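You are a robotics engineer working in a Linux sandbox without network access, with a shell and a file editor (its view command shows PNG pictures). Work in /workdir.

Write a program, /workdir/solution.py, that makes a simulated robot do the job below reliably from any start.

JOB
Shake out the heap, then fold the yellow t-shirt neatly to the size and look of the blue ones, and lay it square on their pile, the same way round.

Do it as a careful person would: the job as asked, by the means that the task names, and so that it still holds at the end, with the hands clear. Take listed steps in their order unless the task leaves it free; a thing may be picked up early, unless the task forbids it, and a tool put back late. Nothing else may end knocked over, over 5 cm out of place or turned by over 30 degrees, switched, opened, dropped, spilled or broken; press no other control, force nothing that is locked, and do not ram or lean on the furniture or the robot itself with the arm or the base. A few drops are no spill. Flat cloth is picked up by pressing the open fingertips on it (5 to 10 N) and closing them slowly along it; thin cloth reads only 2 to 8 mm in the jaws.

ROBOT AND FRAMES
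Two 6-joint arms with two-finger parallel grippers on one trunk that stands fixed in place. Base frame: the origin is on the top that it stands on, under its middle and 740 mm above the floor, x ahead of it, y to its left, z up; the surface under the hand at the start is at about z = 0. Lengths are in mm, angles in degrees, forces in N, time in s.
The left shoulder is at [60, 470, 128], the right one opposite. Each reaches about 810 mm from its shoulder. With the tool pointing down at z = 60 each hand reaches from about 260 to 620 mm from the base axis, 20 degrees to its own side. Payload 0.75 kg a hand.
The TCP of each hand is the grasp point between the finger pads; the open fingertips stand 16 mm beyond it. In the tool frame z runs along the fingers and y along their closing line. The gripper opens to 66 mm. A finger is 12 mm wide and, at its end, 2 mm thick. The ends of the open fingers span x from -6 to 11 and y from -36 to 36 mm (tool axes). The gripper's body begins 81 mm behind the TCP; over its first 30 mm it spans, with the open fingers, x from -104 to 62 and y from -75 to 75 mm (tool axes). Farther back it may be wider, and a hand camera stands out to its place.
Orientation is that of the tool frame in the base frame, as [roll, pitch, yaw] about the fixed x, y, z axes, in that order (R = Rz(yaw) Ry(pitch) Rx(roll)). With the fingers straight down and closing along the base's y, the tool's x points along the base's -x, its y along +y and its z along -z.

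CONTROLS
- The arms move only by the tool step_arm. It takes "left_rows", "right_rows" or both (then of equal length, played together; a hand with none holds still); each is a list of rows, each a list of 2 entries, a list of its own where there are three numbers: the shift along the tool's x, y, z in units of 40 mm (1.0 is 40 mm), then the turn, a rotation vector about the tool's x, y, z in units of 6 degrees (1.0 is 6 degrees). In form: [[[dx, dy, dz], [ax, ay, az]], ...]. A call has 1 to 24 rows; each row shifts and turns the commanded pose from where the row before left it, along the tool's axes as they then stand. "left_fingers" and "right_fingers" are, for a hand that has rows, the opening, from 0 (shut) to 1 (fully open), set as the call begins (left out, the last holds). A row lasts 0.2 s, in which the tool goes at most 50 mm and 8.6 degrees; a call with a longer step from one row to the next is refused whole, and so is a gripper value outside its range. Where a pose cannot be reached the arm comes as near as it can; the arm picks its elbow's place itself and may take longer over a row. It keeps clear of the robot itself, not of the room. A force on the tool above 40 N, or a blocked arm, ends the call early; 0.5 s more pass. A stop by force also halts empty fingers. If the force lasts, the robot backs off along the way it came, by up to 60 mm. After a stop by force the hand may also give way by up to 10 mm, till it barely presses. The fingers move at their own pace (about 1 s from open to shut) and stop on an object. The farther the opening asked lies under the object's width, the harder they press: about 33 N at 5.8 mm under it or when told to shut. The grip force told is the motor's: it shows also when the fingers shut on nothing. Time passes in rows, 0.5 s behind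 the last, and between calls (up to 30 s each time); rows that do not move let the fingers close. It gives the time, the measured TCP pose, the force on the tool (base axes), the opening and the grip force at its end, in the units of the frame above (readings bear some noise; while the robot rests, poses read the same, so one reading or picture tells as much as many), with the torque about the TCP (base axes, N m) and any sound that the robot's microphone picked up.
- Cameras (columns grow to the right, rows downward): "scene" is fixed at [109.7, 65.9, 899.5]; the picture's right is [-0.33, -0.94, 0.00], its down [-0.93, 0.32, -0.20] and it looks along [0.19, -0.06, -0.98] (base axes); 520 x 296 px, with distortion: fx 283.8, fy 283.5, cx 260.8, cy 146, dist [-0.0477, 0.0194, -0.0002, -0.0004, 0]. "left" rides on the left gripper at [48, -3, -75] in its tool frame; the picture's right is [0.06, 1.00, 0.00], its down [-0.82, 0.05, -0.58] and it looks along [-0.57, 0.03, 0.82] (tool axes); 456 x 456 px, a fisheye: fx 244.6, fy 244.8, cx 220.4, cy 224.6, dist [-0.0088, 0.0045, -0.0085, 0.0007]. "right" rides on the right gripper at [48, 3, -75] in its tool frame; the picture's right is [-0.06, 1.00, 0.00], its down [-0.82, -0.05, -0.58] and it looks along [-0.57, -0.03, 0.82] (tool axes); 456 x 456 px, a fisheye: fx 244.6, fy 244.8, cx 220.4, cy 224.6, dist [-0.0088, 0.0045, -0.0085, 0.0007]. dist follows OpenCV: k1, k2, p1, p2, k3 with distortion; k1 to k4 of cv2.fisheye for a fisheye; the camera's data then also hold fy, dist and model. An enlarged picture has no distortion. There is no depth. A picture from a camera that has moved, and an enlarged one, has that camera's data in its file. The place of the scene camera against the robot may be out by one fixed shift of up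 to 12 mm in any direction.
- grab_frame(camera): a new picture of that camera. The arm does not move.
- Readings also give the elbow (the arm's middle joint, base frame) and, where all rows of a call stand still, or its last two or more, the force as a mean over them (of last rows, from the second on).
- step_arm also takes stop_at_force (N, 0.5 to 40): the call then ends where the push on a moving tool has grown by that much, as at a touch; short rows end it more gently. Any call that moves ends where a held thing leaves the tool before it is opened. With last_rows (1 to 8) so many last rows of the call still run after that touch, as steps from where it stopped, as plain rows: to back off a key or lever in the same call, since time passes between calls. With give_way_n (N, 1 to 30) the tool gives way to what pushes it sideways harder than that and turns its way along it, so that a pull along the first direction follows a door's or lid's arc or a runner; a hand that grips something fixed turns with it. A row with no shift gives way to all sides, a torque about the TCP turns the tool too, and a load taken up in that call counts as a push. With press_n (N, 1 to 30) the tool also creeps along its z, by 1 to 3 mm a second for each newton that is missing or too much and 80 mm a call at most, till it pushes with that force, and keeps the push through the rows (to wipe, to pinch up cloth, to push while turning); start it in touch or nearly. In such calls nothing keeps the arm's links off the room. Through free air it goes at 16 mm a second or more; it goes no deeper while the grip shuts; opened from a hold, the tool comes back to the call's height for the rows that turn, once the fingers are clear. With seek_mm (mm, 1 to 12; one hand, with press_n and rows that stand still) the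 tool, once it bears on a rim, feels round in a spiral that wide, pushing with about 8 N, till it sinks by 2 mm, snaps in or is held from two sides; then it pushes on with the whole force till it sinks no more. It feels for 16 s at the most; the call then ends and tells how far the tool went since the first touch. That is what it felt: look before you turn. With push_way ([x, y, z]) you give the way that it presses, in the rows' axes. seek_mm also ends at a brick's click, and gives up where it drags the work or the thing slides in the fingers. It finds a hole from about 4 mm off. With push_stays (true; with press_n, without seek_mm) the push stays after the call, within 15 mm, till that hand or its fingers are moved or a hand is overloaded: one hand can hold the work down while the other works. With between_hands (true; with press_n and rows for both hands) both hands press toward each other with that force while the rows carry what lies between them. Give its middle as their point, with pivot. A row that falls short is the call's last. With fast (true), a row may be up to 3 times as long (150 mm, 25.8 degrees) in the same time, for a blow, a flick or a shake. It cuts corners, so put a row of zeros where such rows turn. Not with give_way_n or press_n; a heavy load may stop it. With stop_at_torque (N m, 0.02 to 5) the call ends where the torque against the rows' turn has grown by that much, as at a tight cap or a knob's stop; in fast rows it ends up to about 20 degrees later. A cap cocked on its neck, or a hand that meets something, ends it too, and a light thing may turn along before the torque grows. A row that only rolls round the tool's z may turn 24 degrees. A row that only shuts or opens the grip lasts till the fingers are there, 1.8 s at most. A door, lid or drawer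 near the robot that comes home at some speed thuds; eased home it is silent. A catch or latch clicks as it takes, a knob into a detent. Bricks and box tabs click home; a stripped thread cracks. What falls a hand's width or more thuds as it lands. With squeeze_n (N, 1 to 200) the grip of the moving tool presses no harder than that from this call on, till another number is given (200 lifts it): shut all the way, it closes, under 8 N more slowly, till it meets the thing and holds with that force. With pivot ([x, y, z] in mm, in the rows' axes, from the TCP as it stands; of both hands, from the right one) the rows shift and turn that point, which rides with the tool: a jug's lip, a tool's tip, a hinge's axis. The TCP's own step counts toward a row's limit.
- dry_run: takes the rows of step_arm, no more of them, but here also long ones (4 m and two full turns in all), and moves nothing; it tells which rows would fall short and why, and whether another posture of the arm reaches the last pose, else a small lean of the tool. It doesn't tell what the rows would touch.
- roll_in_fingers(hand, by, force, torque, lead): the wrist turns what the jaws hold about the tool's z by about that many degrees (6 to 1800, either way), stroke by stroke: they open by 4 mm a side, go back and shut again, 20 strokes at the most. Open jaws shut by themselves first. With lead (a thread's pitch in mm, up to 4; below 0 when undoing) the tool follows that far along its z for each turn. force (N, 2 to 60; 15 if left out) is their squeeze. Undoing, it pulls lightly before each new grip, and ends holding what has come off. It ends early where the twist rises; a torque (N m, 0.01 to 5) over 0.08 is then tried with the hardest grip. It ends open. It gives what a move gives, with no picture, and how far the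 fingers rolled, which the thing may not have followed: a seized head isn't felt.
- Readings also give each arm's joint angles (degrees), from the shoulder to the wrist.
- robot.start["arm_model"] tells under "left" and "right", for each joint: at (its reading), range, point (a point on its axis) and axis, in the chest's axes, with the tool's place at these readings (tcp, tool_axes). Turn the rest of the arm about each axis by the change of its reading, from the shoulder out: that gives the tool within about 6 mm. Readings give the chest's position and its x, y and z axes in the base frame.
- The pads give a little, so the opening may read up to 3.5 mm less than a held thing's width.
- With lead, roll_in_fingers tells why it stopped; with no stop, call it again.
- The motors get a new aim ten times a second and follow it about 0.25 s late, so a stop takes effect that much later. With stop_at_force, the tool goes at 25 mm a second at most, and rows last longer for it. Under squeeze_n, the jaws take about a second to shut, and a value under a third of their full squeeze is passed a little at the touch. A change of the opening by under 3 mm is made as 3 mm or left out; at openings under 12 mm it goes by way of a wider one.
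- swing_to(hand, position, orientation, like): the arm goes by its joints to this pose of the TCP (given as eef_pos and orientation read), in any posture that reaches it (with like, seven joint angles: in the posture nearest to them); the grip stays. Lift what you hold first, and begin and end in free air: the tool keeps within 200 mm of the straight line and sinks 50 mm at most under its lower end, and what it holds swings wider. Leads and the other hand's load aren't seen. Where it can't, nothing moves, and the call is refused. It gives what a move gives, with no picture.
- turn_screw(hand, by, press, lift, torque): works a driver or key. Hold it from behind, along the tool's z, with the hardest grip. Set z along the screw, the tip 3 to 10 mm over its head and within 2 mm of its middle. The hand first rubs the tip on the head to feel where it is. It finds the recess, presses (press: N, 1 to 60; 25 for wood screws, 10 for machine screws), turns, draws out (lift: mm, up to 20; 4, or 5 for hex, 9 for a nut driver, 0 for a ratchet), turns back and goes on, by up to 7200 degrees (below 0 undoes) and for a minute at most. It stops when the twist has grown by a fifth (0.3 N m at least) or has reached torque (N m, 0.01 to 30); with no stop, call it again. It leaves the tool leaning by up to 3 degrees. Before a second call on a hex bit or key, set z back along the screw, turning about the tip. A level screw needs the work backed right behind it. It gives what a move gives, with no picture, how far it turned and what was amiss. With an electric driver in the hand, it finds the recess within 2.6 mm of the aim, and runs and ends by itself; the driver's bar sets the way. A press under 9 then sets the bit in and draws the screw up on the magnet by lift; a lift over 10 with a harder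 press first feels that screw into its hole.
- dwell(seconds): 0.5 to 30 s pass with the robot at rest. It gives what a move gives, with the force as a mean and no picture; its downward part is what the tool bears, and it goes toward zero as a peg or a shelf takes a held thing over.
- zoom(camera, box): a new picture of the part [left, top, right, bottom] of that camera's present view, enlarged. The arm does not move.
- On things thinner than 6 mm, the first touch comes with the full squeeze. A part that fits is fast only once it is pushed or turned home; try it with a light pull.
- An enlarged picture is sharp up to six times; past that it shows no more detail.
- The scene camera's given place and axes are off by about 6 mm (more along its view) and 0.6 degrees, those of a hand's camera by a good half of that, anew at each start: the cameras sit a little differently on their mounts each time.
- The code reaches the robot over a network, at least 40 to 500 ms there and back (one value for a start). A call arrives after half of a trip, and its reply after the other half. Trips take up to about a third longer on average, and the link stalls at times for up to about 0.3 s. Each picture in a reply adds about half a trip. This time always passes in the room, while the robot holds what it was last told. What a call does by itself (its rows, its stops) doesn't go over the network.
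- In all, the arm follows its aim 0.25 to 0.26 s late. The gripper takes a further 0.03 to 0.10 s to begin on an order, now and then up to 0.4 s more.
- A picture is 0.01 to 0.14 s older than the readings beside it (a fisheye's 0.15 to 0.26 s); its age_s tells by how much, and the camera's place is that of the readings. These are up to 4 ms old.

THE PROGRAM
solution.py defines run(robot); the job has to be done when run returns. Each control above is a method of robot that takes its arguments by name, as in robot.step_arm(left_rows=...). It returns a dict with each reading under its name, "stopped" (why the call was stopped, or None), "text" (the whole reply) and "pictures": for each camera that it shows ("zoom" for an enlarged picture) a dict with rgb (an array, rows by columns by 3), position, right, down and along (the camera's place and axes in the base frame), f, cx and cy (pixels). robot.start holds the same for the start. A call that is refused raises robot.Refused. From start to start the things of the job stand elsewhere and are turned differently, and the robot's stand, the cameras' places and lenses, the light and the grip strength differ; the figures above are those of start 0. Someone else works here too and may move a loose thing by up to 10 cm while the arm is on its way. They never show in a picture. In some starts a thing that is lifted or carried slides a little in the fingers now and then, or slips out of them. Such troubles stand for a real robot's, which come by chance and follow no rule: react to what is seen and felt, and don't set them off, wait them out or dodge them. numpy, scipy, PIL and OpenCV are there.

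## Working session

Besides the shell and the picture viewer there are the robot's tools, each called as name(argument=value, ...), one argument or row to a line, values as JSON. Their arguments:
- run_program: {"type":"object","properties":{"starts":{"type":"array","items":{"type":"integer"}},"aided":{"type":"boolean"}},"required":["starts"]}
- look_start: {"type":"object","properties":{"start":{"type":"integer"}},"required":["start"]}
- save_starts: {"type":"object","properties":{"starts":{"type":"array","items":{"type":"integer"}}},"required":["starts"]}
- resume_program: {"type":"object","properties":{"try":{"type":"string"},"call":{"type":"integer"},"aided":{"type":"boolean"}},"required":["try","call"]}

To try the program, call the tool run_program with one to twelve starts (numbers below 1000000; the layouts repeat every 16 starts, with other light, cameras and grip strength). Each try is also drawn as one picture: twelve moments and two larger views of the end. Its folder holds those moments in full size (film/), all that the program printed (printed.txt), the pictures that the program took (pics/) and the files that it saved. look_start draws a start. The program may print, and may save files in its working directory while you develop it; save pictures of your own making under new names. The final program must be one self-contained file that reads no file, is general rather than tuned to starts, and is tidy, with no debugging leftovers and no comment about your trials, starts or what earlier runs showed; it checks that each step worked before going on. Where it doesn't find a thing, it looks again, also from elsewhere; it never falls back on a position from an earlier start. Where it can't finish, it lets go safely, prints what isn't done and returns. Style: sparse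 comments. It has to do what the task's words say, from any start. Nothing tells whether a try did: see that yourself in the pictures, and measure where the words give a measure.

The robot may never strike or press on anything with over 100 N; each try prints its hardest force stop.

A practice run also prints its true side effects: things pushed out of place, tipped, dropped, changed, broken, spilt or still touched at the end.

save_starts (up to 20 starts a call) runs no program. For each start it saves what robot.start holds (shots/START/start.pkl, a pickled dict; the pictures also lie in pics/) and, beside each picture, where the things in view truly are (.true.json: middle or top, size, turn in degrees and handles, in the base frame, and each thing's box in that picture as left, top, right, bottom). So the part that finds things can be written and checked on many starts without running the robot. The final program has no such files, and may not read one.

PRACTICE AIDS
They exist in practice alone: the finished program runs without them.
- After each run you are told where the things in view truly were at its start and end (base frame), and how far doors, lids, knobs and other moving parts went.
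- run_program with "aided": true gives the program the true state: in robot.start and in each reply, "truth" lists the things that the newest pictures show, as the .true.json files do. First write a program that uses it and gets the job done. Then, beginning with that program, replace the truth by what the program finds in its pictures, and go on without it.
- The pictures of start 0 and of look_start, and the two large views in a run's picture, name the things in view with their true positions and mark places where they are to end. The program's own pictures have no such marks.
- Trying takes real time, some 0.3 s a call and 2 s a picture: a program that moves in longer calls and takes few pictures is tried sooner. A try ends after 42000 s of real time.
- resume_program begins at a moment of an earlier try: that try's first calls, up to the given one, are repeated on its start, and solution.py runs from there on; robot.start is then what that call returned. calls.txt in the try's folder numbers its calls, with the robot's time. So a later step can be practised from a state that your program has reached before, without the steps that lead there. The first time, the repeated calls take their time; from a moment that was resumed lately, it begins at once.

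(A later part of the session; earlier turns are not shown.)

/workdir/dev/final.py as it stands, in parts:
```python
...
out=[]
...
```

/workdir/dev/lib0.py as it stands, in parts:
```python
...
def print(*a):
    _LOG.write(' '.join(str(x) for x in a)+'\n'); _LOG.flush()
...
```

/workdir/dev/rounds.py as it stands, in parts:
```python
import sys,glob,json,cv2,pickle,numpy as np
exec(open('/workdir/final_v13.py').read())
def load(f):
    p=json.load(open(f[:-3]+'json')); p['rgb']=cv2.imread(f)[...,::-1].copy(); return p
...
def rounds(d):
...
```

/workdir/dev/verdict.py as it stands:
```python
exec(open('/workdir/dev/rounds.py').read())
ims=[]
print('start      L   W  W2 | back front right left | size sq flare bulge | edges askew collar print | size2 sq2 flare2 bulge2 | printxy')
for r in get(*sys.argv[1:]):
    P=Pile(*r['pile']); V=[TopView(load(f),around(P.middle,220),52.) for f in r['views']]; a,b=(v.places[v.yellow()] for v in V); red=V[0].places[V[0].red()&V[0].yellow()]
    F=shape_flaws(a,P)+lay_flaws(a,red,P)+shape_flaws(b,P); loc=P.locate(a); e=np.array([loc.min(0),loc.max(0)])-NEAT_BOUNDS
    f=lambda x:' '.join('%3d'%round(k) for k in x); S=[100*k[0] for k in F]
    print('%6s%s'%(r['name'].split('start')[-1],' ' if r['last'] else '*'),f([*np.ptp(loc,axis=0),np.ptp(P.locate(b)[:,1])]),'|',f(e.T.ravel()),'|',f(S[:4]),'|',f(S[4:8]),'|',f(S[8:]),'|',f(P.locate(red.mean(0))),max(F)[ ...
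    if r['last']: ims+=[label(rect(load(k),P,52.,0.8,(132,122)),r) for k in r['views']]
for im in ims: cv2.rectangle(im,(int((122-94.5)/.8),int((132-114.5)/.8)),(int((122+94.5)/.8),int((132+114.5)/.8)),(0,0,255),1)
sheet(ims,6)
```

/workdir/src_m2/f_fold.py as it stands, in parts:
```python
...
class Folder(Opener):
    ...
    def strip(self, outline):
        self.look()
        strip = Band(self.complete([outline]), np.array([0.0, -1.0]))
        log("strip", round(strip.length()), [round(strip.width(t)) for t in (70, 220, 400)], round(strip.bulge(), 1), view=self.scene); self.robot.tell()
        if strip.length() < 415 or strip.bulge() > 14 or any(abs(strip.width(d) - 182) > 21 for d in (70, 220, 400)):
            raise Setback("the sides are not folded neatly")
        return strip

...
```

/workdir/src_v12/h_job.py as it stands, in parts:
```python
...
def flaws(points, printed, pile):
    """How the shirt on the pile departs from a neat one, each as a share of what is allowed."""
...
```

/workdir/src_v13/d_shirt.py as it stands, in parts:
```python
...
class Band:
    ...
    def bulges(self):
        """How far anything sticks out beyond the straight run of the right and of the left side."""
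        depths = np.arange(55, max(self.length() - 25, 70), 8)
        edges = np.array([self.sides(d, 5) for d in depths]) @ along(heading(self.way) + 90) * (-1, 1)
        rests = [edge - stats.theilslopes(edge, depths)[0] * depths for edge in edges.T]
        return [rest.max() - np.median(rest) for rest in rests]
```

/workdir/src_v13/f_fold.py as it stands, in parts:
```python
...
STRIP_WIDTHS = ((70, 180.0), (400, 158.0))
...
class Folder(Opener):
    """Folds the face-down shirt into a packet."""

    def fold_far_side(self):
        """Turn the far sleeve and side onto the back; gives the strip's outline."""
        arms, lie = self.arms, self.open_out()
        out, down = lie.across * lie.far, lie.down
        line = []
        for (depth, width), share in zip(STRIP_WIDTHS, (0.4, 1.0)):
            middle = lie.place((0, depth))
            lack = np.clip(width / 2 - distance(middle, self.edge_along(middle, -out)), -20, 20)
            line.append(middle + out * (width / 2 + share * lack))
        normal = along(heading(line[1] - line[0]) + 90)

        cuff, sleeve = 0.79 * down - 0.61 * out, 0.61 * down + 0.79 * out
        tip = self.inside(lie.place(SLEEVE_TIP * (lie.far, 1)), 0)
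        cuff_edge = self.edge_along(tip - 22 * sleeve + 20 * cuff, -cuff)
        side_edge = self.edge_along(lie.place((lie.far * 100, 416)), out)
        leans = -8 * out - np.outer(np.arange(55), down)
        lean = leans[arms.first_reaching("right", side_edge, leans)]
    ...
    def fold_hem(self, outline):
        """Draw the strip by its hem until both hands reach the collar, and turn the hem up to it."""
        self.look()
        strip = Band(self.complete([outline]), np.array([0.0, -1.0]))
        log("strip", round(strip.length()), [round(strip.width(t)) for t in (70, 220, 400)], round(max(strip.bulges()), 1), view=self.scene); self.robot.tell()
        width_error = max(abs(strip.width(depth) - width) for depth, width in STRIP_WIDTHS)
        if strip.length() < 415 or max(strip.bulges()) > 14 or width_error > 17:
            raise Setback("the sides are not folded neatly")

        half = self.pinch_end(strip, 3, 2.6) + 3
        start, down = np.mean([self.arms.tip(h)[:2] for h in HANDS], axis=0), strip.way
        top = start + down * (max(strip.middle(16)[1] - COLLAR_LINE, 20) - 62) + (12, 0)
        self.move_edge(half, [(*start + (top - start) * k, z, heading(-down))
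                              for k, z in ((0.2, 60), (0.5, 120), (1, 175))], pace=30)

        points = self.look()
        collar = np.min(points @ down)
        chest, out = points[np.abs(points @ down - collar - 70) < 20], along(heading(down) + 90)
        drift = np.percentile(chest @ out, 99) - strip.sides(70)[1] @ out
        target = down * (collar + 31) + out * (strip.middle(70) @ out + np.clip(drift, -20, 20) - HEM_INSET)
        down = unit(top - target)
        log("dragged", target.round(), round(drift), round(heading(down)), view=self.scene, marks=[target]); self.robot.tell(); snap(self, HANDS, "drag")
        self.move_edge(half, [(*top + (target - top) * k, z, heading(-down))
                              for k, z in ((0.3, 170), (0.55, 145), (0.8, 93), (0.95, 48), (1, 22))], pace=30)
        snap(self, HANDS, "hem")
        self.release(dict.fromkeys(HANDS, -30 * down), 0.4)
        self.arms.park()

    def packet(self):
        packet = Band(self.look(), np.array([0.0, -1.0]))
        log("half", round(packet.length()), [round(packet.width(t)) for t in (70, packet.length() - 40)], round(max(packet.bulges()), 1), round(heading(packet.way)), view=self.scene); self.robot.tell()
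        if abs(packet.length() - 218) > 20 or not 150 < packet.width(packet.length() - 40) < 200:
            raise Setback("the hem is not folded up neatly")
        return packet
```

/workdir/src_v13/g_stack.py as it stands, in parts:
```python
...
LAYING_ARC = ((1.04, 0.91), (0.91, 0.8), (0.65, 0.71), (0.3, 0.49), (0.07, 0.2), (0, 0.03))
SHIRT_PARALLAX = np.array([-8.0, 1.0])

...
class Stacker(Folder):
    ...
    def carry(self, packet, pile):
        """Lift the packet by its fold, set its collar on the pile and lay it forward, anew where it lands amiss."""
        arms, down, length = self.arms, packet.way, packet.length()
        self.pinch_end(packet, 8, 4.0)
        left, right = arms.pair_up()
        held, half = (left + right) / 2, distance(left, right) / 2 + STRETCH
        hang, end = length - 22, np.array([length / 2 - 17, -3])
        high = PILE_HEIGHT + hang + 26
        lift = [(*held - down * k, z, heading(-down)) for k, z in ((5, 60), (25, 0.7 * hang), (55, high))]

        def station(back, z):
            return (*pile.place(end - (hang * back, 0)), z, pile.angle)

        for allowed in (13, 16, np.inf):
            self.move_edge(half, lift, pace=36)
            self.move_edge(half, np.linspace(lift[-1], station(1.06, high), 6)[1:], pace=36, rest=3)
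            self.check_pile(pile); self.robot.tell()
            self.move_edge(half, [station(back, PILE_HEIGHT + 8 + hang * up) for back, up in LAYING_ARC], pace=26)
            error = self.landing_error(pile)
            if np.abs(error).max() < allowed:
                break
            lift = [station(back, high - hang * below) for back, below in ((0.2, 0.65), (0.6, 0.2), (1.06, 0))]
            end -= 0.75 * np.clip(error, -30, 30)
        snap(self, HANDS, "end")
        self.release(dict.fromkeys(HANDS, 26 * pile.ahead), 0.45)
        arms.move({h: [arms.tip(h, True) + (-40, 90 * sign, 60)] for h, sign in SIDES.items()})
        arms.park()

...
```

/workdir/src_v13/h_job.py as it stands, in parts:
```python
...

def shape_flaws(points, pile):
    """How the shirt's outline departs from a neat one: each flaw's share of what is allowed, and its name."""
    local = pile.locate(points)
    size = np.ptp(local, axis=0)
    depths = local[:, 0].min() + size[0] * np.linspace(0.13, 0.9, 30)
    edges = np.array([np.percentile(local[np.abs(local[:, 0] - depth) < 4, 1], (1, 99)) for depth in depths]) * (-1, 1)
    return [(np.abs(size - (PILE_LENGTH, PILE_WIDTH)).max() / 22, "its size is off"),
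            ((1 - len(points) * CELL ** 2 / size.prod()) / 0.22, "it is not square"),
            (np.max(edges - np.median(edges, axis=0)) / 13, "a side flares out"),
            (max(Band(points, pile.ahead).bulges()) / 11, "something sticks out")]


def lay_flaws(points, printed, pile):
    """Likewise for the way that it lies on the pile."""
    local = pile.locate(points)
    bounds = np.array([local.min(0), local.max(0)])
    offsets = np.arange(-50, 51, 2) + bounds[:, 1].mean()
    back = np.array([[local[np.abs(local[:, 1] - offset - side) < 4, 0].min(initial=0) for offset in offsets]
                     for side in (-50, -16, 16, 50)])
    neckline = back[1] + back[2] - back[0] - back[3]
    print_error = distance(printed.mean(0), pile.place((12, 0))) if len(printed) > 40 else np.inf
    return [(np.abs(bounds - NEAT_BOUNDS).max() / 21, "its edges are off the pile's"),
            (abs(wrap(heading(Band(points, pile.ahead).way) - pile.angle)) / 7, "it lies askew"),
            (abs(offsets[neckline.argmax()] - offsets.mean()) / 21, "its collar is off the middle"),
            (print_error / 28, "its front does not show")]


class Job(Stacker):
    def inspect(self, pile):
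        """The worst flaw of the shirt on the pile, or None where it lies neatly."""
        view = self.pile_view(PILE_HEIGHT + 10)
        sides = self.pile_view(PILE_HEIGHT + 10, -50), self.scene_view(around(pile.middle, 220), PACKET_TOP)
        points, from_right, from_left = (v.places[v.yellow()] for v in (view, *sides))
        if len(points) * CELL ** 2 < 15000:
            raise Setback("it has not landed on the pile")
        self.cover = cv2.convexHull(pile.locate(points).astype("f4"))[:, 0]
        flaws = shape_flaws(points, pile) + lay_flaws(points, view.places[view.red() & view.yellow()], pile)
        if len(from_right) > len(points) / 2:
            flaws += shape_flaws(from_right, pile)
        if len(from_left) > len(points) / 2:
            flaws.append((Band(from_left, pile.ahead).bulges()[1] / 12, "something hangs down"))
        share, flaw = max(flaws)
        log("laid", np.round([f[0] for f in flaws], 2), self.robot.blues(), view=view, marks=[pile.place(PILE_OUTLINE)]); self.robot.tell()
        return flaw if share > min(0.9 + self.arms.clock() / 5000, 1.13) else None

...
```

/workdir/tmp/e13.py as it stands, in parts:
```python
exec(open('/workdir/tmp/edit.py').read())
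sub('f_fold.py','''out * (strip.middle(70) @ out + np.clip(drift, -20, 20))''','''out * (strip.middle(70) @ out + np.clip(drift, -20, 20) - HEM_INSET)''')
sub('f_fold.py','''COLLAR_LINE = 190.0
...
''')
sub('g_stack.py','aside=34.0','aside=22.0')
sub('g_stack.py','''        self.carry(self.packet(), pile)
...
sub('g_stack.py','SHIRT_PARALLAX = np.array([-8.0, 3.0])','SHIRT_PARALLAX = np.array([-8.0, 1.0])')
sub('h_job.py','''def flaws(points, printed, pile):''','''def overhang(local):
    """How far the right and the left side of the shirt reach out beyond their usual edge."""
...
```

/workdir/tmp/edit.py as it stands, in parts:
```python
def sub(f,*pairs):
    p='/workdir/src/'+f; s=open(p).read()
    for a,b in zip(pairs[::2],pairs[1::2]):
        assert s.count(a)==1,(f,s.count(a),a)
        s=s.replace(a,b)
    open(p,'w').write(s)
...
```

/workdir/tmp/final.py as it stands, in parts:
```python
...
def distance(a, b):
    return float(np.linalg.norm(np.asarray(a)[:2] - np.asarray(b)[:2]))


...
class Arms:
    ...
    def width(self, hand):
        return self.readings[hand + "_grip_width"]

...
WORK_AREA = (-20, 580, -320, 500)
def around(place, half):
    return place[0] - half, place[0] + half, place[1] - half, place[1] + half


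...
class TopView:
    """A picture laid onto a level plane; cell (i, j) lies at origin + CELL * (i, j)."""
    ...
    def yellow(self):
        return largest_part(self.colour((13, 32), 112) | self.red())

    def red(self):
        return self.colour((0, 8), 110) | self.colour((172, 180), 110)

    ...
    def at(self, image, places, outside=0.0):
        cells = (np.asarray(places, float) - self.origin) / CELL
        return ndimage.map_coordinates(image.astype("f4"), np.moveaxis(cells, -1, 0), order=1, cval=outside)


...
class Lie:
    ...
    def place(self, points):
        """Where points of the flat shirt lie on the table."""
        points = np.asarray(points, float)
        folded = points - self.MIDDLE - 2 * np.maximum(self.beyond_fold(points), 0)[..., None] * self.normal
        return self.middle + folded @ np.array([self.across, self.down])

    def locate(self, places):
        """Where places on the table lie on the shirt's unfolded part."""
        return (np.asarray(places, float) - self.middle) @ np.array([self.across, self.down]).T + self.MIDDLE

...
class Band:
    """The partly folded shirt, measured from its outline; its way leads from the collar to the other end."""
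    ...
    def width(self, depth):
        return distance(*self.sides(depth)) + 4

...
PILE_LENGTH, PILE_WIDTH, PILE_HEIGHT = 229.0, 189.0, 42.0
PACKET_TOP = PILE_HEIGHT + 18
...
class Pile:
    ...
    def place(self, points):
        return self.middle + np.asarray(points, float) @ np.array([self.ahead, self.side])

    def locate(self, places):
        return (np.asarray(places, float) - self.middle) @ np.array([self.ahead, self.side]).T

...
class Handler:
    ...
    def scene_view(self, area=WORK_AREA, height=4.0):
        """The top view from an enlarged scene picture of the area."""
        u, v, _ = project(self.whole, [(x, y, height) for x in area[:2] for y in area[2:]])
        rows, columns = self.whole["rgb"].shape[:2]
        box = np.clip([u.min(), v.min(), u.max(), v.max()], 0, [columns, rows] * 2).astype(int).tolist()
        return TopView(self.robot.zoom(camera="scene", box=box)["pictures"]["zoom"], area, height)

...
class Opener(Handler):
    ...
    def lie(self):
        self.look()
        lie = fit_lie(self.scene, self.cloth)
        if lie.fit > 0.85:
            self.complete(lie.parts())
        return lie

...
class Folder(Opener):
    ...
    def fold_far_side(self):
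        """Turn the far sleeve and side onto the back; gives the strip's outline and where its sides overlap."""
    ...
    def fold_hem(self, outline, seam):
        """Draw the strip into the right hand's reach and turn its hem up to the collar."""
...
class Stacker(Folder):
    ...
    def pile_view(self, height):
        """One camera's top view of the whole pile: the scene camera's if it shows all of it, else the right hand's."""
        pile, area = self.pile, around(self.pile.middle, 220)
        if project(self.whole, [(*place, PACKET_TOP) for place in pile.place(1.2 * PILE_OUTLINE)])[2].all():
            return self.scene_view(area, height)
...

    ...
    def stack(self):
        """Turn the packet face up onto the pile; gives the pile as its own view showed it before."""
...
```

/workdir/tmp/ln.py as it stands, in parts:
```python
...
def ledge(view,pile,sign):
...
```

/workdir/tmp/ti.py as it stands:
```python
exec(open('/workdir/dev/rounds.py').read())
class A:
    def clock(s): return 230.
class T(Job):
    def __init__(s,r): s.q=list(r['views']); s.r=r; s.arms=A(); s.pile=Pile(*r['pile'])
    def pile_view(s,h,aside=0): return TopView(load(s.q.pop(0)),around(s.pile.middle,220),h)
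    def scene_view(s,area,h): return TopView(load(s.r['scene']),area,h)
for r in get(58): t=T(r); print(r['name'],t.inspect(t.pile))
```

```bash
cd /workdir && grep -n "width_error\|STRIP_WIDTHS\|line.append\|class Folder" -A1 src/f_fold.py | head -40 && python3 - <<'EOF'
exec(open('/workdir/tmp/edit.py').read())
sub('f_fold.py','''    """Folds the face-down shirt into a packet."""
''','''    """Folds the face-down shirt into a packet."""

    # How much narrower to aim at each depth, by how the shirt's last strips came out.
    trims = (0.0, 0.0)
''')
sub('f_fold.py','for (depth, width), share in zip(STRIP_WIDTHS, (0.4, 1.0)):','for (depth, width), share, trim in zip(STRIP_WIDTHS, (0.4, 1.0), self.trims):')
sub('f_fold.py','(width / 2 + share * lack))','(width / 2 + share * lack - trim))')
sub('f_fold.py','''        width_error = max(abs(strip.width(depth) - width) for depth, width in STRIP_WIDTHS)
''','''        surplus = np.array([strip.width(depth) - width for depth, width in STRIP_WIDTHS])
        width_error = np.abs(surplus).max()
        if width_error < 25 and not self.misses:
            self.trims = np.clip(self.trims + surplus * (0.35, 0.6), -5, (7, 13))
''')
sub('h_job.py','''def shape_flaws(points, pile):
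    """How the shirt's outline departs from a neat one: each flaw's share of what is allowed, and its name."""
    local''','''def ledge(view, pile, sign):
    """How far a lower layer shows on one side of the top one, judged by the line of shadow between them."""
    local = pile.locate(view.places[view.yellow()]) * (1, sign)
    depths = local[:, 0].min() + np.arange(36, 111, 3)
    edge = np.array([local[np.abs(local[:, 0] - depth) < 3, 1].max(initial=0) for depth in depths])
    insets = np.arange(8, 42)
    lines = edge.max() - insets[:, None, None] + np.outer(np.linspace(-0.16, 0.12, 8), depths - depths[2])
    places = pile.place(np.stack(np.broadcast_arrays(depths, sign * lines), axis=-1))
    right, on, left = (view.at(np.log(view.rgb.sum(-1) + 1.0), places + k * pile.side) for k in (-4, 0, 4))
    shade = np.percentile(((right + left) / 2 - on) * (lines < edge - 6), 40, axis=-1).max(1)
    return insets[shade.argmax()] if shade.max() > 0.04 else 0


def shape_flaws(view, pile):
    """How the shirt's shape departs from a neat one: each flaw's share of what is allowed, and its name."""
    points = view.places[view.yellow()]
    local''')
sub('h_job.py','''            (max(Band(points, pile.ahead).bulges()) / 11, "something sticks out")]''','''            (max(ledge(view, pile, sign) for sign in (1, -1)) / 13.5, "a lower layer shows"),
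            (max(Band(points, pile.ahead).bulges()) / 11, "something sticks out")]''')
sub('h_job.py','''def lay_flaws(points, printed, pile):
    """Likewise for the way that it lies on the pile."""
''','''def lay_flaws(view, pile):
    """Likewise for the way that it lies on the pile."""
    points, printed = view.places[view.yellow()], view.places[view.red() & view.yellow()]
''')
sub('h_job.py','''    neckline = back[1] + back[2] - back[0] - back[3]
''','''    neck = offsets[np.argmax(back[1] + back[2] - back[0] - back[3])]
    hollow = local[np.abs(local[:, 1] - neck) < 20, 0].min(initial=0) - bounds[0, 0]
''')
sub('h_job.py','''            (abs(offsets[neckline.argmax()] - offsets.mean()) / 21, "its collar is off the middle"),
''','''            (abs(neck - offsets.mean()) / 21, "its collar is off the middle"),
            ((17 - hollow) / 15, "its hem shows behind the collar"),
''')
sub('h_job.py','''        view = self.pile_view(PILE_HEIGHT + 10)
        sides = self.pile_view(PILE_HEIGHT + 10, -50), self.scene_view(around(pile.middle, 220), PACKET_TOP)
        points, from_right, from_left = (v.places[v.yellow()] for v in (view, *sides))
''','''        view, from_right = self.pile_view(PILE_HEIGHT + 10), self.pile_view(PILE_HEIGHT + 10, -50)
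        from_left = self.scene_view(around(pile.middle, 220), PACKET_TOP)
        points = view.places[view.yellow()]
''')
sub('h_job.py','''        flaws = shape_flaws(points, pile) + lay_flaws(points, view.places[view.red() & view.yellow()], pile)
        if len(from_right) > len(points) / 2:
            flaws += shape_flaws(from_right, pile)
        if len(from_left) > len(points) / 2:
            flaws.append((Band(from_left, pile.ahead).bulges()[1] / 12, "something hangs down"))
''','''        flaws = shape_flaws(view, pile) + lay_flaws(view, pile)
        if from_right.yellow().sum() > len(points) / 2:
            flaws += shape_flaws(from_right, pile)
        if from_left.yellow().sum() > len(points) / 2:
            side = Band(from_left.places[from_left.yellow()], pile.ahead)
            flaws.append((side.bulges()[1] / 12, "something hangs down"))
''')
EOF
python3 dev/final.py final_v14.py && sed -i 's/final_v13/final_v14/' dev/rounds.py && python3 - <<'EOF'
s=open('/workdir/dev/verdict.py').read()
s=s.replace("shape_flaws(a,P)+lay_flaws(a,red,P)+shape_flaws(b,P)","shape_flaws(V[0],P)+lay_flaws(V[0],P)+shape_flaws(V[1],P)").replace("S[:4]","S[:5]").replace("S[4:8]","S[5:10]").replace("S[8:]","S[10:]").replace("flare bulge","flare ledge bulge").replace("collar print","collar hem print").replace("flare2 bulge2","flare2 ledge2 bulge2")
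open('/workdir/dev/verdict.py','w').write(s)
EOF
python3 dev/verdict.py 53 58 59 | cut -c1-7,38-150
```

```text
6:STRIP_WIDTHS = ((70, 180.0), (400, 158.0))
7-# The side that is folded last opens more while the packet hangs, so the hem is laid short of that side.
--
18:class Folder(Opener):
19-    """Folds the face-down shirt into a packet."""
--
26:        for (depth, width), share in zip(STRIP_WIDTHS, (0.4, 1.0)):
27-            middle = lie.place((0, depth))
--
29:            line.append(middle + out * (width / 2 + share * lack))
30-        normal = along(heading(line[1] - line[0]) + 90)
--
85:        width_error = max(abs(strip.width(depth) - width) for depth, width in STRIP_WIDTHS)
86:        if strip.length() < 415 or max(strip.bulges()) > 14 or width_error > 17:
87-            raise Setback("the sides are not folded neatly")
start  ht left | size sq flare bulge | edges askew collar print | size2 sq2 flare2 bulge2 | printxy
   208  |  15  55  61  22 |  35  10  29  39 |  22  57  69  34 |   4   8 
   209  |  21  63  75  28 |  49  21  29  50 |  32  56  53  23 |   0   8 
   210  |  24  55  62  11 |  30  23   0  49 |  44  56  79  52 |   1   8 
   212  |  46  61  56  39 |  40  14  10  40 |  54  60  42  23 |   3   7 
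   213  |  65  64 105  59 |  43  26  38  76 |  74  66 112  61 |  -1  16 a side flares out
   214* |  57  57  76  59 |  60  48  76 106 |  56  57  70  23 |   8  30 its front does not show
   214  |  42  59  57  11 |  61  57  38  54 |  46  60  53  24 |  13  15 
   216  |  67  65  82  18 |  82  88  10  32 |  76  64  74  13 |  11   9 
   217  |  22  52  33  14 |  45  51  29  30 |  25  54  34  19 |   8   7 
   219  |  15  56  67  32 |  20   3  57  79 |  17  53  69  24 |   0  19 
   220  |  28  64  59  28 |  35  10  10  45 |  25  65  58  13 |   4  10 
   221  |  17  54  57  19 |  23  14   0  32 |  10  57  57  20 |   3   2 
   222  |  88  61  85  36 | 100   1  19  52 |  81  60  76  37 |   9  14 its edges are off the pile's
   223  | 102  62  77  46 |  83   8  10  85 | 127  65  81  36 |  -4  18 its size is off
   227  |  84  52  46  18 |  65  12  38  72 |  97  63  77  38 |  -5  11 its size is off
   231  |  63  65  70  26 |  62   4  29  72 |  72  62  93  51 |  -4  12 
   234  |  89  57  59  18 |  70  30  10  68 | 101  61  72  14 |  -6   6 its size is off
 40003  |  60  55  55  27 |  42  26  76  91 |  69  65 107  22 |  -9  14 a side flares out
 40007  |  30  73 114  27 |  44   3  29  50 |  30  68 113  39 |   1   9 a side flares out
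 40010* | 117  58  84  19 | 104  47  48  57 | 120  59  85  36 |   0  10 its size is off
 40010  |  29  53  32  16 |  59  64  10  91 |  25  54  36  23 |  -1  22 
 40015* |  16  51  43  28 |  76  47  10  61 |  25  53  35  25 |   6  16 
 40015  |  31  52  57  11 |  47  27  38  57 |  39  52  59  20 |   0  10 
   240  |  31  46  36  11 |  45   1  29  22 |  38  44  26  10 |  13   6 
   241  |  16  57  64  30 |  56  41  48  20 |   7  58  65  35 |  18  -1 
   243  |  20  58  50  14 |  36  17   0  49 |  29  61  49   9 |  -2   2 
   245  |  23  55  48  32 |  52   2  19  93 |  23  56  49  24 |  -8  16 
   246  |   7  40  24  17 |  33  25  19  55 |  11  44  34  22 |  20  13 
   247* | 183  84 118  25 | 127  26  29  67 | 178  83 118  28 |   3  16 its size is off
   247* | 146  78 144  27 | 132 102 152  70 | 161  84 164  34 |   4  18 a side flares out
   247  |  18  48  45  21 |  32  26  29  57 |  24  45  35  20 |   0  11 
   248  |  20  59  55  13 |  25  32  57  19 |  16  58  50  14 |   7  -1 
   250* | 183  77 121  18 | 102  70   0  26 | 185  78 121  25 |   8  -6 its size is off
   250* | 124  59  96  11 |  95 101  57  42 | 109  60  83  14 |   6 -10 its size is off
   250  |  87  48  86  23 |  65  76   0  77 |  87  51  86  15 |  -8  -7 
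   251  |  51  54  67  34 |  33  21  19  48 |  55  56  67  54 |   2   9 
   252  |  30  53  58  16 |  60  17  19  72 |  37  57  69  14 |  -8  -2 
   254  |  28  64  81  25 |  36  14  38  32 |  21  65  82  42 |   6   7 
   255  |  36  51  59  24 |  43   6  38  83 |  47  49  59  12 | -11   1 Traceback (most recent call last):
  File "/workdir/dev/final.py", line 10, in <module>
    assert not re.search(r'\blog\(|snap\(|\.tell\(|\.blues\(|truth|open\(',s)
           ^^^^^^^^^^^^^^^^^^^^^^^^^^^^^^^^^^^^^^^^^^^^^^^^^^^^^^^^^^^^^^^^^^
AssertionError
```

```bash
cd /workdir && sed -i 's/np.log(view.rgb.sum(-1) + 1.0)/np.log1p(view.rgb.sum(-1))/' src/h_job.py && python3 dev/final.py final_v14.py && sed -i 's/final_v13/final_v14/' dev/rounds.py && python3 - <<'EOF' && python3 dev/verdict.py 52 53 58 59 | cut -c1-7,40-170 | grep -E '[a-z]' && time python3 - <<'EOF2'
s=open('/workdir/dev/verdict.py').read()
s=s.replace("shape_flaws(a,P)+lay_flaws(a,red,P)+shape_flaws(b,P)","shape_flaws(V[0],P)+lay_flaws(V[0],P)+shape_flaws(V[1],P)").replace("S[:4]","S[:5]").replace("S[4:8]","S[5:10]").replace("S[8:]","S[10:]").replace("flare bulge","flare ledge bulge").replace("collar print","collar hem print").replace("flare2 bulge2","flare2 ledge2 bulge2")
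open('/workdir/dev/verdict.py','w').write(s)
EOF
exec(open('/workdir/tmp/ti.py').read().replace('get(58)','get(59)'))
EOF2
sed -n 1,12p dev/mock.py | cut -c1-200; tail -5 dev/mock.py | cut -c1-200
```

```text
1355 lines; 0 long
start   left | size sq flare ledge bulge | edges askew collar hem print | size2 sq2 flare2 ledge2 bulge2 | printxy
   213   65  64 105   0  59 |  43  26  38  24  76 |  74  66 112 133  61 |  -1  16 a lower layer shows
   214*  57  57  76  81  59 |  60  48  76  39 106 |  56  57  70 111  23 |   8  30 a lower layer shows
   222   88  61  85   0  36 | 100   1  19  28  52 |  81  60  76  67  37 |   9  14 its edges are off the pile's
   223  102  62  77  81  46 |  83   8  10  30  85 | 127  65  81 119  36 |  -4  18 its size is off
   227   84  52  46   0  18 |  65  12  38  38  72 |  97  63  77  96  38 |  -5  11 its size is off
   234   89  57  59   0  18 |  70  30  10  35  68 | 101  61  72  89  14 |  -6   6 its size is off
 40003   60  55  55  89  27 |  42  26  76  32  91 |  69  65 107 185  22 |  -9  14 a lower layer shows
 40007   30  73 114   0  27 |  44   3  29  25  50 |  30  68 113   0  39 |   1   9 a side flares out
 40010* 117  58  84  59  19 | 104  47  48  43  57 | 120  59  85   0  36 |   0  10 its size is off
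   243   20  58  50 126  14 |  36  17   0  43  49 |  29  61  49 148   9 |  -2   2 a lower layer shows
   247* 183  84 118  74  25 | 127  26  29  30  67 | 178  83 118 111  28 |   3  16 its size is off
   247* 146  78 144   0  27 | 132 102 152  31  70 | 161  84 164 119  34 |   4  18 a side flares out
   250* 183  77 121   0  18 | 102  70   0  28  26 | 185  78 121   0  25 |   8  -6 its size is off
   250* 124  59  96   0  11 |  95 101  57  49  42 | 109  60  83   0  14 |   6 -10 its size is off
059_start240 None
059_start241 None
059_start243 a lower layer shows
059_start245 None
059_start246 None
059_start247 its size is off
059_start247 a side flares out
059_start247 None
059_start248 None
059_start250 its size is off
059_start250 its size is off
059_start250 None
059_start251 None
059_start252 None
059_start254 None
059_start255 None
import sys,pickle,json,numpy as np,importlib.util,os,time
from scipy.spatial.transform import Rotation as Rot
src=open('/workdir/dev/lib0.py').read().split('class Rig')[0]; exec(src)
class Mock:
    class Refused(Exception): pass
    def __init__(s,n=0):
        s.start=pickle.load(open(f'/workdir/shots/{n}/start.pkl','rb')); s.r={k:v for k,v in s.start.items() if k!='pictures'}
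        s.truth=json.load(open(f'/workdir/shots/{n}/pics/000_scene.true.json'))['things']; s.start['truth']=s.truth; s.r['truth']=s.truth
        s.c={h:(np.array(s.r[h+'_eef_pos'],float),Rot.from_euler('xyz',s.r[h+'_orientation'],degrees=True)) for h in HANDS}; s.t=0; s.n=0
    def step_arm(s,**k):
        s.n+=1; assert s.n<900
        L={len(k[h+'_rows']) for h in HANDS if h+'_rows' in k}; assert len(L)==1 and 1<=min(L)<=24,L
        def fp(s,covered=False): s.pile=P[0]; return P[0]
        pp=M.Stacker.push_pile
        def push(s,pile,*a): pp(s,pile,*a); P[0]=pile.pushed(*a)
        M.Stacker.find_pile=fp; M.Stacker.push_pile=push; M.Stacker.check_pile=lambda *a:0
    r=Mock(n); t=time.time(); M.run(r); print('mock done',r.n,'calls',round(r.t),'s; cpu',round(time.time()-t,1))
real	0m1.789s
user	0m1.695s
sys	0m0.128s
```

```bash
cd /workdir && python3 - <<'EOF'
exec(open('/workdir/tmp/edit.py').read())
sub('h_job.py','''    hollow = local[np.abs(local[:, 1] - neck) < 20, 0].min(initial=0) - bounds[0, 0]
    print_error = distance(printed.mean(0), pile.place((12, 0))) if len(printed) > 40 else np.inf
''','''    hollow = local[np.abs(local[:, 1] - chest[1] - 3) < 22, 0].min(initial=0) - bounds[0, 0]
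''')
sub('h_job.py','''view.places[view.red() & view.yellow()]
    local = pile.locate(points)
''','''view.places[view.red() & view.yellow()]
    if len(printed) < 40:
        return [(np.inf, "its front does not show")]
    local, chest = pile.locate(points), pile.locate(printed.mean(0))
''')
sub('h_job.py','''(print_error / 28, "its front does not show")]''','''(distance(chest, (12, 0)) / 28, "its print is off the middle")]''')
sub('g_stack.py','np.array([length / 2 - 17, -3])','np.array([length / 2 - 17, -1])')
sub('g_stack.py','np.array([-8.0, 1.0])','np.array([-8.0, 2.0])')
EOF
python3 dev/final.py final_v14.py && python3 dev/verdict.py 52 53 58 59 | cut -c1-7,64-85,115-170 | grep -E '[a-z]' && cat > tmp/tf.py <<'EOF'
exec(open('/workdir/dev/rounds.py').read())
class Stop(Exception): pass
class FA:
    yaw={'left':0,'right':0}
    def first_reaching(s,*a): return 0
    def width(s,h): return 30
    def tip(s,h): return np.r_[s.g[h].place,0]
    def move(s,w,*a,**k): print({h:np.round(v[-1]).tolist() for h,v in w.items()})
    def park(s): pass
class T(Job):
    def __init__(s): s.arms=FA(); s.misses=0
    def scene_view(s,area=WORK_AREA,height=4.): return TopView(load(s.f),area,height)
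    def open_out(s): return s.lie()
    def pinch(s,g,*a,**k): s.arms.g=g
    def release(s,*a): pass
    def pinch_end(s,*a): raise Stop
t=T()
for k in range(3):
    t.f='/workdir/runs/058_start40003/pics/077_zoom.png'; o=t.fold_far_side(); t.f='/workdir/runs/058_start40003/pics/093_zoom.png'
    try: t.fold_hem(o)
    except Stop: print(t.trims)
EOF
python3 tmp/tf.py && sed -i 's/get(58)/get(59)/' tmp/ti.py && python3 tmp/ti.py | grep -v None && cp final_v14.py solution.py && cp -r src src_v14 && sed -n '/- the job/,/def room_fault/p' solution.py
```

```text
1356 lines; 0 long
start  dge bulge | edges aske2 flare2 ledge2 bulge2 | printxy
   213 43  26  38  29  76 |  a lower layer shows
   214*60  48  76  49 106 |  a lower layer shows
   222 00   1  19  28  52 |  its edges are off the pile's
   223 83   8  10  41  85 | 1its size is off
   227 65  12  38  38  72 |  its size is off
   234 70  30  10  44  68 | 1its size is off
 40003 42  26  76  34  91 |  a lower layer shows
 40007 44   3  29  46  50 |  a side flares out
 40010*04  47  48  38  57 | 1its size is off
   241 56  41  48 113  20 |  its hem shows behind the collar
   243 36  17   0  48  49 |  a lower layer shows
   247*27  26  29  26  67 | 1its size is off
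   247*32 102 152  45  70 | 1a side flares out
   250*02  70   0  37  26 | 1its size is off
   250*95 101  57  49  42 | 1its size is off
{'left': [221.0, 213.0, 20.0], 'right': [287.0, -68.0, 20.0]}
[0.29269155 2.90718053]
{'left': [220.0, 215.0, 20.0], 'right': [281.0, -68.0, 20.0]}
[0.5853831  5.81436106]
{'left': [218.0, 216.0, 20.0], 'right': [274.0, -67.0, 20.0]}
[0.87807465 8.7215416 ]
059_start241 its hem shows behind the collar
059_start243 a lower layer shows
059_start247 its size is off
059_start247 a side flares out
059_start250 its size is off
059_start250 its size is off
# ---------------------------------------------------------------- the job

ROUNDS = 10
ROUND_TIME = 600.0
NEAT_BOUNDS = np.outer((-0.5, 0.5), (PILE_LENGTH, PILE_WIDTH))


def ledge(view, pile, sign):
    """How far a lower layer shows on one side of the top one, judged by the line of shadow between them."""
    local = pile.locate(view.places[view.yellow()]) * (1, sign)
    depths = local[:, 0].min() + np.arange(36, 111, 3)
    edge = np.array([local[np.abs(local[:, 0] - depth) < 3, 1].max(initial=0) for depth in depths])
    insets = np.arange(8, 42)
    lines = edge.max() - insets[:, None, None] + np.outer(np.linspace(-0.16, 0.12, 8), depths - depths[2])
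    places = pile.place(np.stack(np.broadcast_arrays(depths, sign * lines), axis=-1))
    right, on, left = (view.at(np.log1p(view.rgb.sum(-1)), places + k * pile.side) for k in (-4, 0, 4))
    shade = np.percentile(((right + left) / 2 - on) * (lines < edge - 6), 40, axis=-1).max(1)
    return insets[shade.argmax()] if shade.max() > 0.04 else 0


def shape_flaws(view, pile):
    """How the shirt's shape departs from a neat one: each flaw's share of what is allowed, and its name."""
    points = view.places[view.yellow()]
    local = pile.locate(points)
    size = np.ptp(local, axis=0)
    depths = local[:, 0].min() + size[0] * np.linspace(0.13, 0.9, 30)
    edges = np.array([np.percentile(local[np.abs(local[:, 0] - depth) < 4, 1], (1, 99)) for depth in depths]) * (-1, 1)
    return [(np.abs(size - (PILE_LENGTH, PILE_WIDTH)).max() / 22, "its size is off"),
            ((1 - len(points) * CELL ** 2 / size.prod()) / 0.22, "it is not square"),
            (np.max(edges - np.median(edges, axis=0)) / 13, "a side flares out"),
            (max(ledge(view, pile, sign) for sign in (1, -1)) / 13.5, "a lower layer shows"),
            (max(Band(points, pile.ahead).bulges()) / 11, "something sticks out")]


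def lay_flaws(view, pile):
    """Likewise for the way that it lies on the pile."""
    points, printed = view.places[view.yellow()], view.places[view.red() & view.yellow()]
    if len(printed) < 40:
        return [(np.inf, "its front does not show")]
    local, chest = pile.locate(points), pile.locate(printed.mean(0))
    bounds = np.array([local.min(0), local.max(0)])
    offsets = np.arange(-50, 51, 2) + bounds[:, 1].mean()
    back = np.array([[local[np.abs(local[:, 1] - offset - side) < 4, 0].min(initial=0) for offset in offsets]
                     for side in (-50, -16, 16, 50)])
    neck = offsets[np.argmax(back[1] + back[2] - back[0] - back[3])]
    hollow = local[np.abs(local[:, 1] - chest[1] - 3) < 22, 0].min(initial=0) - bounds[0, 0]
    return [(np.abs(bounds - NEAT_BOUNDS).max() / 21, "its edges are off the pile's"),
            (abs(wrap(heading(Band(points, pile.ahead).way) - pile.angle)) / 7, "it lies askew"),
            (abs(neck - offsets.mean()) / 21, "its collar is off the middle"),
            ((17 - hollow) / 15, "its hem shows behind the collar"),
            (distance(chest, (12, 0)) / 28, "its print is off the middle")]


class Job(Stacker):
    def inspect(self, pile):
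        """The worst flaw of the shirt on the pile, or None where it lies neatly."""
        view, from_right = self.pile_view(PILE_HEIGHT + 10), self.pile_view(PILE_HEIGHT + 10, -50)
        from_left = self.scene_view(around(pile.middle, 220), PACKET_TOP)
        points = view.places[view.yellow()]
        if len(points) * CELL ** 2 < 15000:
            raise Setback("it has not landed on the pile")
        self.cover = cv2.convexHull(pile.locate(points).astype("f4"))[:, 0]
        flaws = shape_flaws(view, pile) + lay_flaws(view, pile)
        if from_right.yellow().sum() > len(points) / 2:
            flaws += shape_flaws(from_right, pile)
        if from_left.yellow().sum() > len(points) / 2:
            side = Band(from_left.places[from_left.yellow()], pile.ahead)
            flaws.append((side.bulges()[1] / 12, "something hangs down"))
        share, flaw = max(flaws)
        return flaw if share > min(0.9 + self.arms.clock() / 5000, 1.13) else None

    def room_fault(self, pile):
```

run_program(
  starts=[256,257,258,259,260,261,263,264,265,266,269,271],
)

```text
start 256: the program ran to its end; ended at 235 s after 128 calls; force stops 0; side effects: none; picture: runs/060_start256/film.png
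truly, at the start (base frame, mm): yellow t-shirt middle [224.0, 17.0, 32.0], its own corners (two of the hem, then the upper outer ends) [[220.0, 96.0, 1.0], [228.0, 24.0, 1.0], [126.0, -32.0, 1.0], [301.0, 72.0, 1.0]], the middle of its top edge [202.0, -67.0, 5.0], 21% lying open; folded blue t-shirt middle [310.0, -349.0, 31.0], turned 93.0 degrees; folded blue t-shirt middle [298.0, -355.0, 10.0], turned 91.0 degrees
truly, at the end (base frame, mm): yellow t-shirt middle [309.0, -350.0, 55.0], its own corners (two of the hem, then the upper outer ends) [[214.0, -413.0, 49.0], [214.0, -304.0, 47.0], [268.0, -412.0, 63.0], [273.0, -312.0, 51.0]], the middle of its top edge [199.0, -361.0, 44.0], 26% lying open; folded blue t-shirt middle [303.0, -348.0, 31.0], turned 94.0 degrees; folded blue t-shirt middle [291.0, -354.0, 10.0], turned 92.0 degrees

start 257: the program ran to its end; ended at 239 s after 124 calls; force stops 0; side effects: none; picture: runs/060_start257/film.png
truly, at the start (base frame, mm): yellow t-shirt middle [252.0, -30.0, 35.0], its own corners (two of the hem, then the upper outer ends) [[208.0, -23.0, 1.0], [258.0, -3.0, 2.0], [368.0, -21.0, 1.0], [212.0, -88.0, 1.0]], the middle of its top edge [282.0, -31.0, 56.0], 18% lying open; folded blue t-shirt middle [339.0, -425.0, 31.0], turned 81.0 degrees; folded blue t-shirt middle [329.0, -422.0, 10.0], turned 79.0 degrees
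truly, at the end (base frame, mm): yellow t-shirt middle [348.0, -422.0, 56.0], its own corners (two of the hem, then the upper outer ends) [[250.0, -469.0, 53.0], [268.0, -391.0, 54.0], [303.0, -484.0, 70.0], [308.0, -385.0, 50.0]], the middle of its top edge [243.0, -430.0, 48.0], 26% lying open; folded blue t-shirt middle [337.0, -423.0, 31.0], turned 88.0 degrees; folded blue t-shirt middle [326.0, -424.0, 10.0], turned 88.0 degrees

start 258: the program ran to its end; ended at 231 s after 130 calls; force stops 0; side effects: none; picture: runs/060_start258/film.png
truly, at the start (base frame, mm): yellow t-shirt middle [274.0, -33.0, 32.0], its own corners (two of the hem, then the upper outer ends) [[270.0, 46.0, 1.0], [278.0, -26.0, 1.0], [176.0, -82.0, 1.0], [351.0, 22.0, 1.0]], the middle of its top edge [252.0, -117.0, 5.0], 21% lying open; folded blue t-shirt middle [305.0, -359.0, 31.0], turned 115.0 degrees; folded blue t-shirt middle [298.0, -365.0, 10.0], turned 112.0 degrees
truly, at the end (base frame, mm): yellow t-shirt middle [308.0, -356.0, 54.0], its own corners (two of the hem, then the upper outer ends) [[236.0, -436.0, 46.0], [186.0, -348.0, 50.0], [300.0, -418.0, 57.0], [255.0, -346.0, 54.0]], the middle of its top edge [218.0, -415.0, 45.0], 28% lying open; folded blue t-shirt middle [309.0, -357.0, 31.0], turned 120.0 degrees; folded blue t-shirt middle [303.0, -360.0, 10.0], turned 118.0 degrees

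start 259: the program ran to its end; ended at 232 s after 128 calls; force stops 0; side effects: none; picture: runs/060_start259/film.png
truly, at the start (base frame, mm): yellow t-shirt middle [224.0, 17.0, 32.0], its own corners (two of the hem, then the upper outer ends) [[220.0, 96.0, 1.0], [228.0, 24.0, 1.0], [126.0, -32.0, 1.0], [301.0, 72.0, 1.0]], the middle of its top edge [202.0, -67.0, 5.0], 21% lying open; folded blue t-shirt middle [325.0, -299.0, 31.0], turned 111.0 degrees; folded blue t-shirt middle [317.0, -307.0, 10.0], turned 108.0 degrees
truly, at the end (base frame, mm): yellow t-shirt middle [333.0, -286.0, 56.0], its own corners (two of the hem, then the upper outer ends) [[258.0, -383.0, 46.0], [235.0, -296.0, 55.0], [310.0, -338.0, 61.0], [293.0, -251.0, 60.0]], the middle of its top edge [231.0, -326.0, 43.0], 27% lying open; folded blue t-shirt middle [330.0, -282.0, 31.0], turned 115.0 degrees; folded blue t-shirt middle [322.0, -287.0, 10.0], turned 113.0 degrees

start 260: the program ran to its end; ended at 229 s after 131 calls; force stops 0; side effects: none; picture: runs/060_start260/film.png
truly, at the start (base frame, mm): yellow t-shirt middle [202.0, 20.0, 35.0], its own corners (two of the hem, then the upper outer ends) [[158.0, 27.0, 1.0], [208.0, 47.0, 2.0], [318.0, 29.0, 1.0], [162.0, -38.0, 1.0]], the middle of its top edge [232.0, 19.0, 56.0], 18% lying open; folded blue t-shirt middle [308.0, -346.0, 31.0], turned 117.0 degrees; folded blue t-shirt middle [302.0, -351.0, 10.0], turned 114.0 degrees
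truly, at the end (base frame, mm): yellow t-shirt middle [311.0, -340.0, 55.0], its own corners (two of the hem, then the upper outer ends) [[260.0, -458.0, 53.0], [196.0, -339.0, 47.0], [305.0, -420.0, 62.0], [263.0, -322.0, 54.0]], the middle of its top edge [216.0, -388.0, 43.0], 26% lying open; folded blue t-shirt middle [310.0, -337.0, 31.0], turned 119.0 degrees; folded blue t-shirt middle [303.0, -340.0, 10.0], turned 117.0 degrees

start 261: the program ran to its end; ended at 827 s after 375 calls; force stops 0; side effects: none; picture: runs/060_start261/film.png
truly, at the start (base frame, mm): yellow t-shirt middle [202.0, 20.0, 35.0], its own corners (two of the hem, then the upper outer ends) [[158.0, 27.0, 1.0], [208.0, 47.0, 2.0], [318.0, 29.0, 1.0], [162.0, -38.0, 1.0]], the middle of its top edge [232.0, 19.0, 56.0], 18% lying open; folded blue t-shirt middle [330.0, -344.0, 31.0], turned 85.0 degrees; folded blue t-shirt middle [320.0, -343.0, 10.0], turned 83.0 degrees
truly, at the end (base frame, mm): yellow t-shirt middle [338.0, -340.0, 56.0], its own corners (two of the hem, then the upper outer ends) [[245.0, -395.0, 57.0], [243.0, -299.0, 43.0], [294.0, -396.0, 60.0], [319.0, -328.0, 46.0]], the middle of its top edge [230.0, -344.0, 46.0], 26% lying open; folded blue t-shirt middle [326.0, -343.0, 31.0], turned 91.0 degrees; folded blue t-shirt middle [315.0, -347.0, 10.0], turned 90.0 degrees
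Starting over, as the shirt lies on the pile, but a lower layer shows

start 263: the program ran to its end; ended at 288 s after 156 calls; force stops 0; side effects: none; picture: runs/060_start263/film.png
truly, at the start (base frame, mm): yellow t-shirt middle [256.0, -27.0, 32.0], its own corners (two of the hem, then the upper outer ends) [[260.0, -106.0, 1.0], [252.0, -34.0, 1.0], [354.0, 22.0, 1.0], [179.0, -82.0, 1.0]], the middle of its top edge [278.0, 57.0, 5.0], 21% lying open; folded blue t-shirt middle [304.0, -425.0, 31.0], turned 100.0 degrees; folded blue t-shirt middle [293.0, -437.0, 10.0], turned 98.0 degrees
truly, at the end (base frame, mm): yellow t-shirt middle [323.0, -418.0, 56.0], its own corners (two of the hem, then the upper outer ends) [[239.0, -515.0, 54.0], [221.0, -405.0, 47.0], [320.0, -466.0, 62.0], [296.0, -394.0, 50.0]], the middle of its top edge [222.0, -455.0, 46.0], 26% lying open; folded blue t-shirt middle [312.0, -420.0, 31.0], turned 107.0 degrees; folded blue t-shirt middle [302.0, -427.0, 10.0], turned 105.0 degrees

start 264: the program ran to its end; ended at 293 s after 157 calls; force stops 0; side effects: none; picture: runs/060_start264/film.png
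truly, at the start (base frame, mm): yellow t-shirt middle [252.0, 20.0, 35.0], its own corners (two of the hem, then the upper outer ends) [[208.0, 27.0, 1.0], [258.0, 47.0, 2.0], [368.0, 29.0, 1.0], [212.0, -38.0, 1.0]], the middle of its top edge [282.0, 19.0, 56.0], 18% lying open; folded blue t-shirt middle [269.0, -294.0, 31.0], turned 123.0 degrees; folded blue t-shirt middle [263.0, -299.0, 10.0], turned 120.0 degrees
truly, at the end (base frame, mm): yellow t-shirt middle [278.0, -275.0, 55.0], its own corners (two of the hem, then the upper outer ends) [[244.0, -405.0, 46.0], [178.0, -291.0, 51.0], [250.0, -354.0, 57.0], [245.0, -274.0, 50.0]], the middle of its top edge [193.0, -340.0, 43.0], 28% lying open; folded blue t-shirt middle [272.0, -275.0, 31.0], turned 129.0 degrees; folded blue t-shirt middle [268.0, -281.0, 10.0], turned 126.0 degrees

start 265: the program ran to its end; ended at 233 s after 127 calls; force stops 0; side effects: none; picture: runs/060_start265/film.png
truly, at the start (base frame, mm): yellow t-shirt middle [252.0, -30.0, 35.0], its own corners (two of the hem, then the upper outer ends) [[208.0, -23.0, 1.0], [258.0, -3.0, 2.0], [368.0, -21.0, 1.0], [212.0, -88.0, 1.0]], the middle of its top edge [282.0, -31.0, 56.0], 18% lying open; folded blue t-shirt middle [306.0, -360.0, 31.0], turned 86.0 degrees; folded blue t-shirt middle [296.0, -359.0, 10.0], turned 84.0 degrees
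truly, at the end (base frame, mm): yellow t-shirt middle [324.0, -354.0, 58.0], its own corners (two of the hem, then the upper outer ends) [[236.0, -408.0, 48.0], [233.0, -328.0, 44.0], [297.0, -433.0, 65.0], [302.0, -330.0, 53.0]], the middle of its top edge [216.0, -374.0, 43.0], 25% lying open; folded blue t-shirt middle [312.0, -356.0, 31.0], turned 98.0 degrees; folded blue t-shirt middle [301.0, -366.0, 10.0], turned 96.0 degrees

start 266: the program ran to its end; ended at 1747 s after 843 calls; force stops 0; side effects: none; picture: runs/060_start266/film.png
truly, at the start (base frame, mm): yellow t-shirt middle [202.0, 20.0, 35.0], its own corners (two of the hem, then the upper outer ends) [[158.0, 27.0, 1.0], [208.0, 47.0, 2.0], [318.0, 29.0, 1.0], [162.0, -38.0, 1.0]], the middle of its top edge [232.0, 19.0, 56.0], 18% lying open; folded blue t-shirt middle [283.0, -318.0, 31.0], turned 118.0 degrees; folded blue t-shirt middle [276.0, -323.0, 10.0], turned 115.0 degrees
truly, at the end (base frame, mm): yellow t-shirt middle [312.0, -315.0, 54.0], its own corners (two of the hem, then the upper outer ends) [[237.0, -408.0, 47.0], [186.0, -312.0, 49.0], [292.0, -383.0, 59.0], [258.0, -279.0, 51.0]], the middle of its top edge [217.0, -362.0, 46.0], 26% lying open; folded blue t-shirt middle [308.0, -313.0, 31.0], turned 116.0 degrees; folded blue t-shirt middle [302.0, -317.0, 10.0], turned 114.0 degrees
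Starting over, as the shirt lies on the pile, but its size is off
Starting over, as the shirt lies on the pile, but its edges are off the pile's
Starting over, as the shirt lies on the pile, but a side flares out
Looking again: the right hand has not got all the cloth
Looking again: stopped in row 4 (right hand): the held thing left the tool; the commanded pose is now the measured one
Starting over, as the shirt is not folded and stacked: the shirt does not lie open

start 269: the program ran to its end; ended at 1248 s after 588 calls; force stops 0; side effects: none; picture: runs/060_start269/film.png
truly, at the start (base frame, mm): yellow t-shirt middle [274.0, 17.0, 32.0], its own corners (two of the hem, then the upper outer ends) [[270.0, 96.0, 1.0], [278.0, 24.0, 1.0], [176.0, -32.0, 1.0], [351.0, 72.0, 1.0]], the middle of its top edge [252.0, -67.0, 5.0], 21% lying open; folded blue t-shirt middle [273.0, -326.0, 31.0], turned 93.0 degrees; folded blue t-shirt middle [261.0, -332.0, 10.0], turned 90.0 degrees
truly, at the end (base frame, mm): yellow t-shirt middle [277.0, -319.0, 55.0], its own corners (two of the hem, then the upper outer ends) [[177.0, -385.0, 51.0], [173.0, -280.0, 46.0], [237.0, -377.0, 57.0], [257.0, -311.0, 46.0]], the middle of its top edge [173.0, -330.0, 45.0], 25% lying open; folded blue t-shirt middle [275.0, -318.0, 31.0], turned 96.0 degrees; folded blue t-shirt middle [261.0, -327.0, 10.0], turned 94.0 degrees
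Starting over, as the shirt lies on the pile, but its print is off the middle
Looking again: the right hand has not got all the cloth
Looking again: stopped in row 17 (left hand): the held thing left the tool; the commanded pose is now the measured one
Starting over, as the shirt lies on the pile, but its edges are off the pile's

start 271: the program ran to its end; ended at 414 s after 204 calls; force stops 0; side effects: none; picture: runs/060_start271/film.png
truly, at the start (base frame, mm): yellow t-shirt middle [228.0, 20.0, 35.0], its own corners (two of the hem, then the upper outer ends) [[272.0, 13.0, 1.0], [222.0, -7.0, 2.0], [112.0, 10.0, 1.0], [268.0, 78.0, 1.0]], the middle of its top edge [198.0, 21.0, 56.0], 18% lying open; folded blue t-shirt middle [254.0, -301.0, 31.0], turned 86.0 degrees; folded blue t-shirt middle [244.0, -301.0, 10.0], turned 84.0 degrees
truly, at the end (base frame, mm): yellow t-shirt middle [254.0, -287.0, 55.0], its own corners (two of the hem, then the upper outer ends) [[150.0, -354.0, 52.0], [183.0, -245.0, 60.0], [210.0, -341.0, 56.0], [205.0, -254.0, 48.0]], the middle of its top edge [147.0, -302.0, 43.0], 26% lying open; folded blue t-shirt middle [244.0, -292.0, 31.0], turned 97.0 degrees; folded blue t-shirt middle [232.0, -301.0, 10.0], turned 94.0 degrees
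Looking again: stopped in row 4 (right hand): the held thing left the tool; the commanded pose is now the measured one
```

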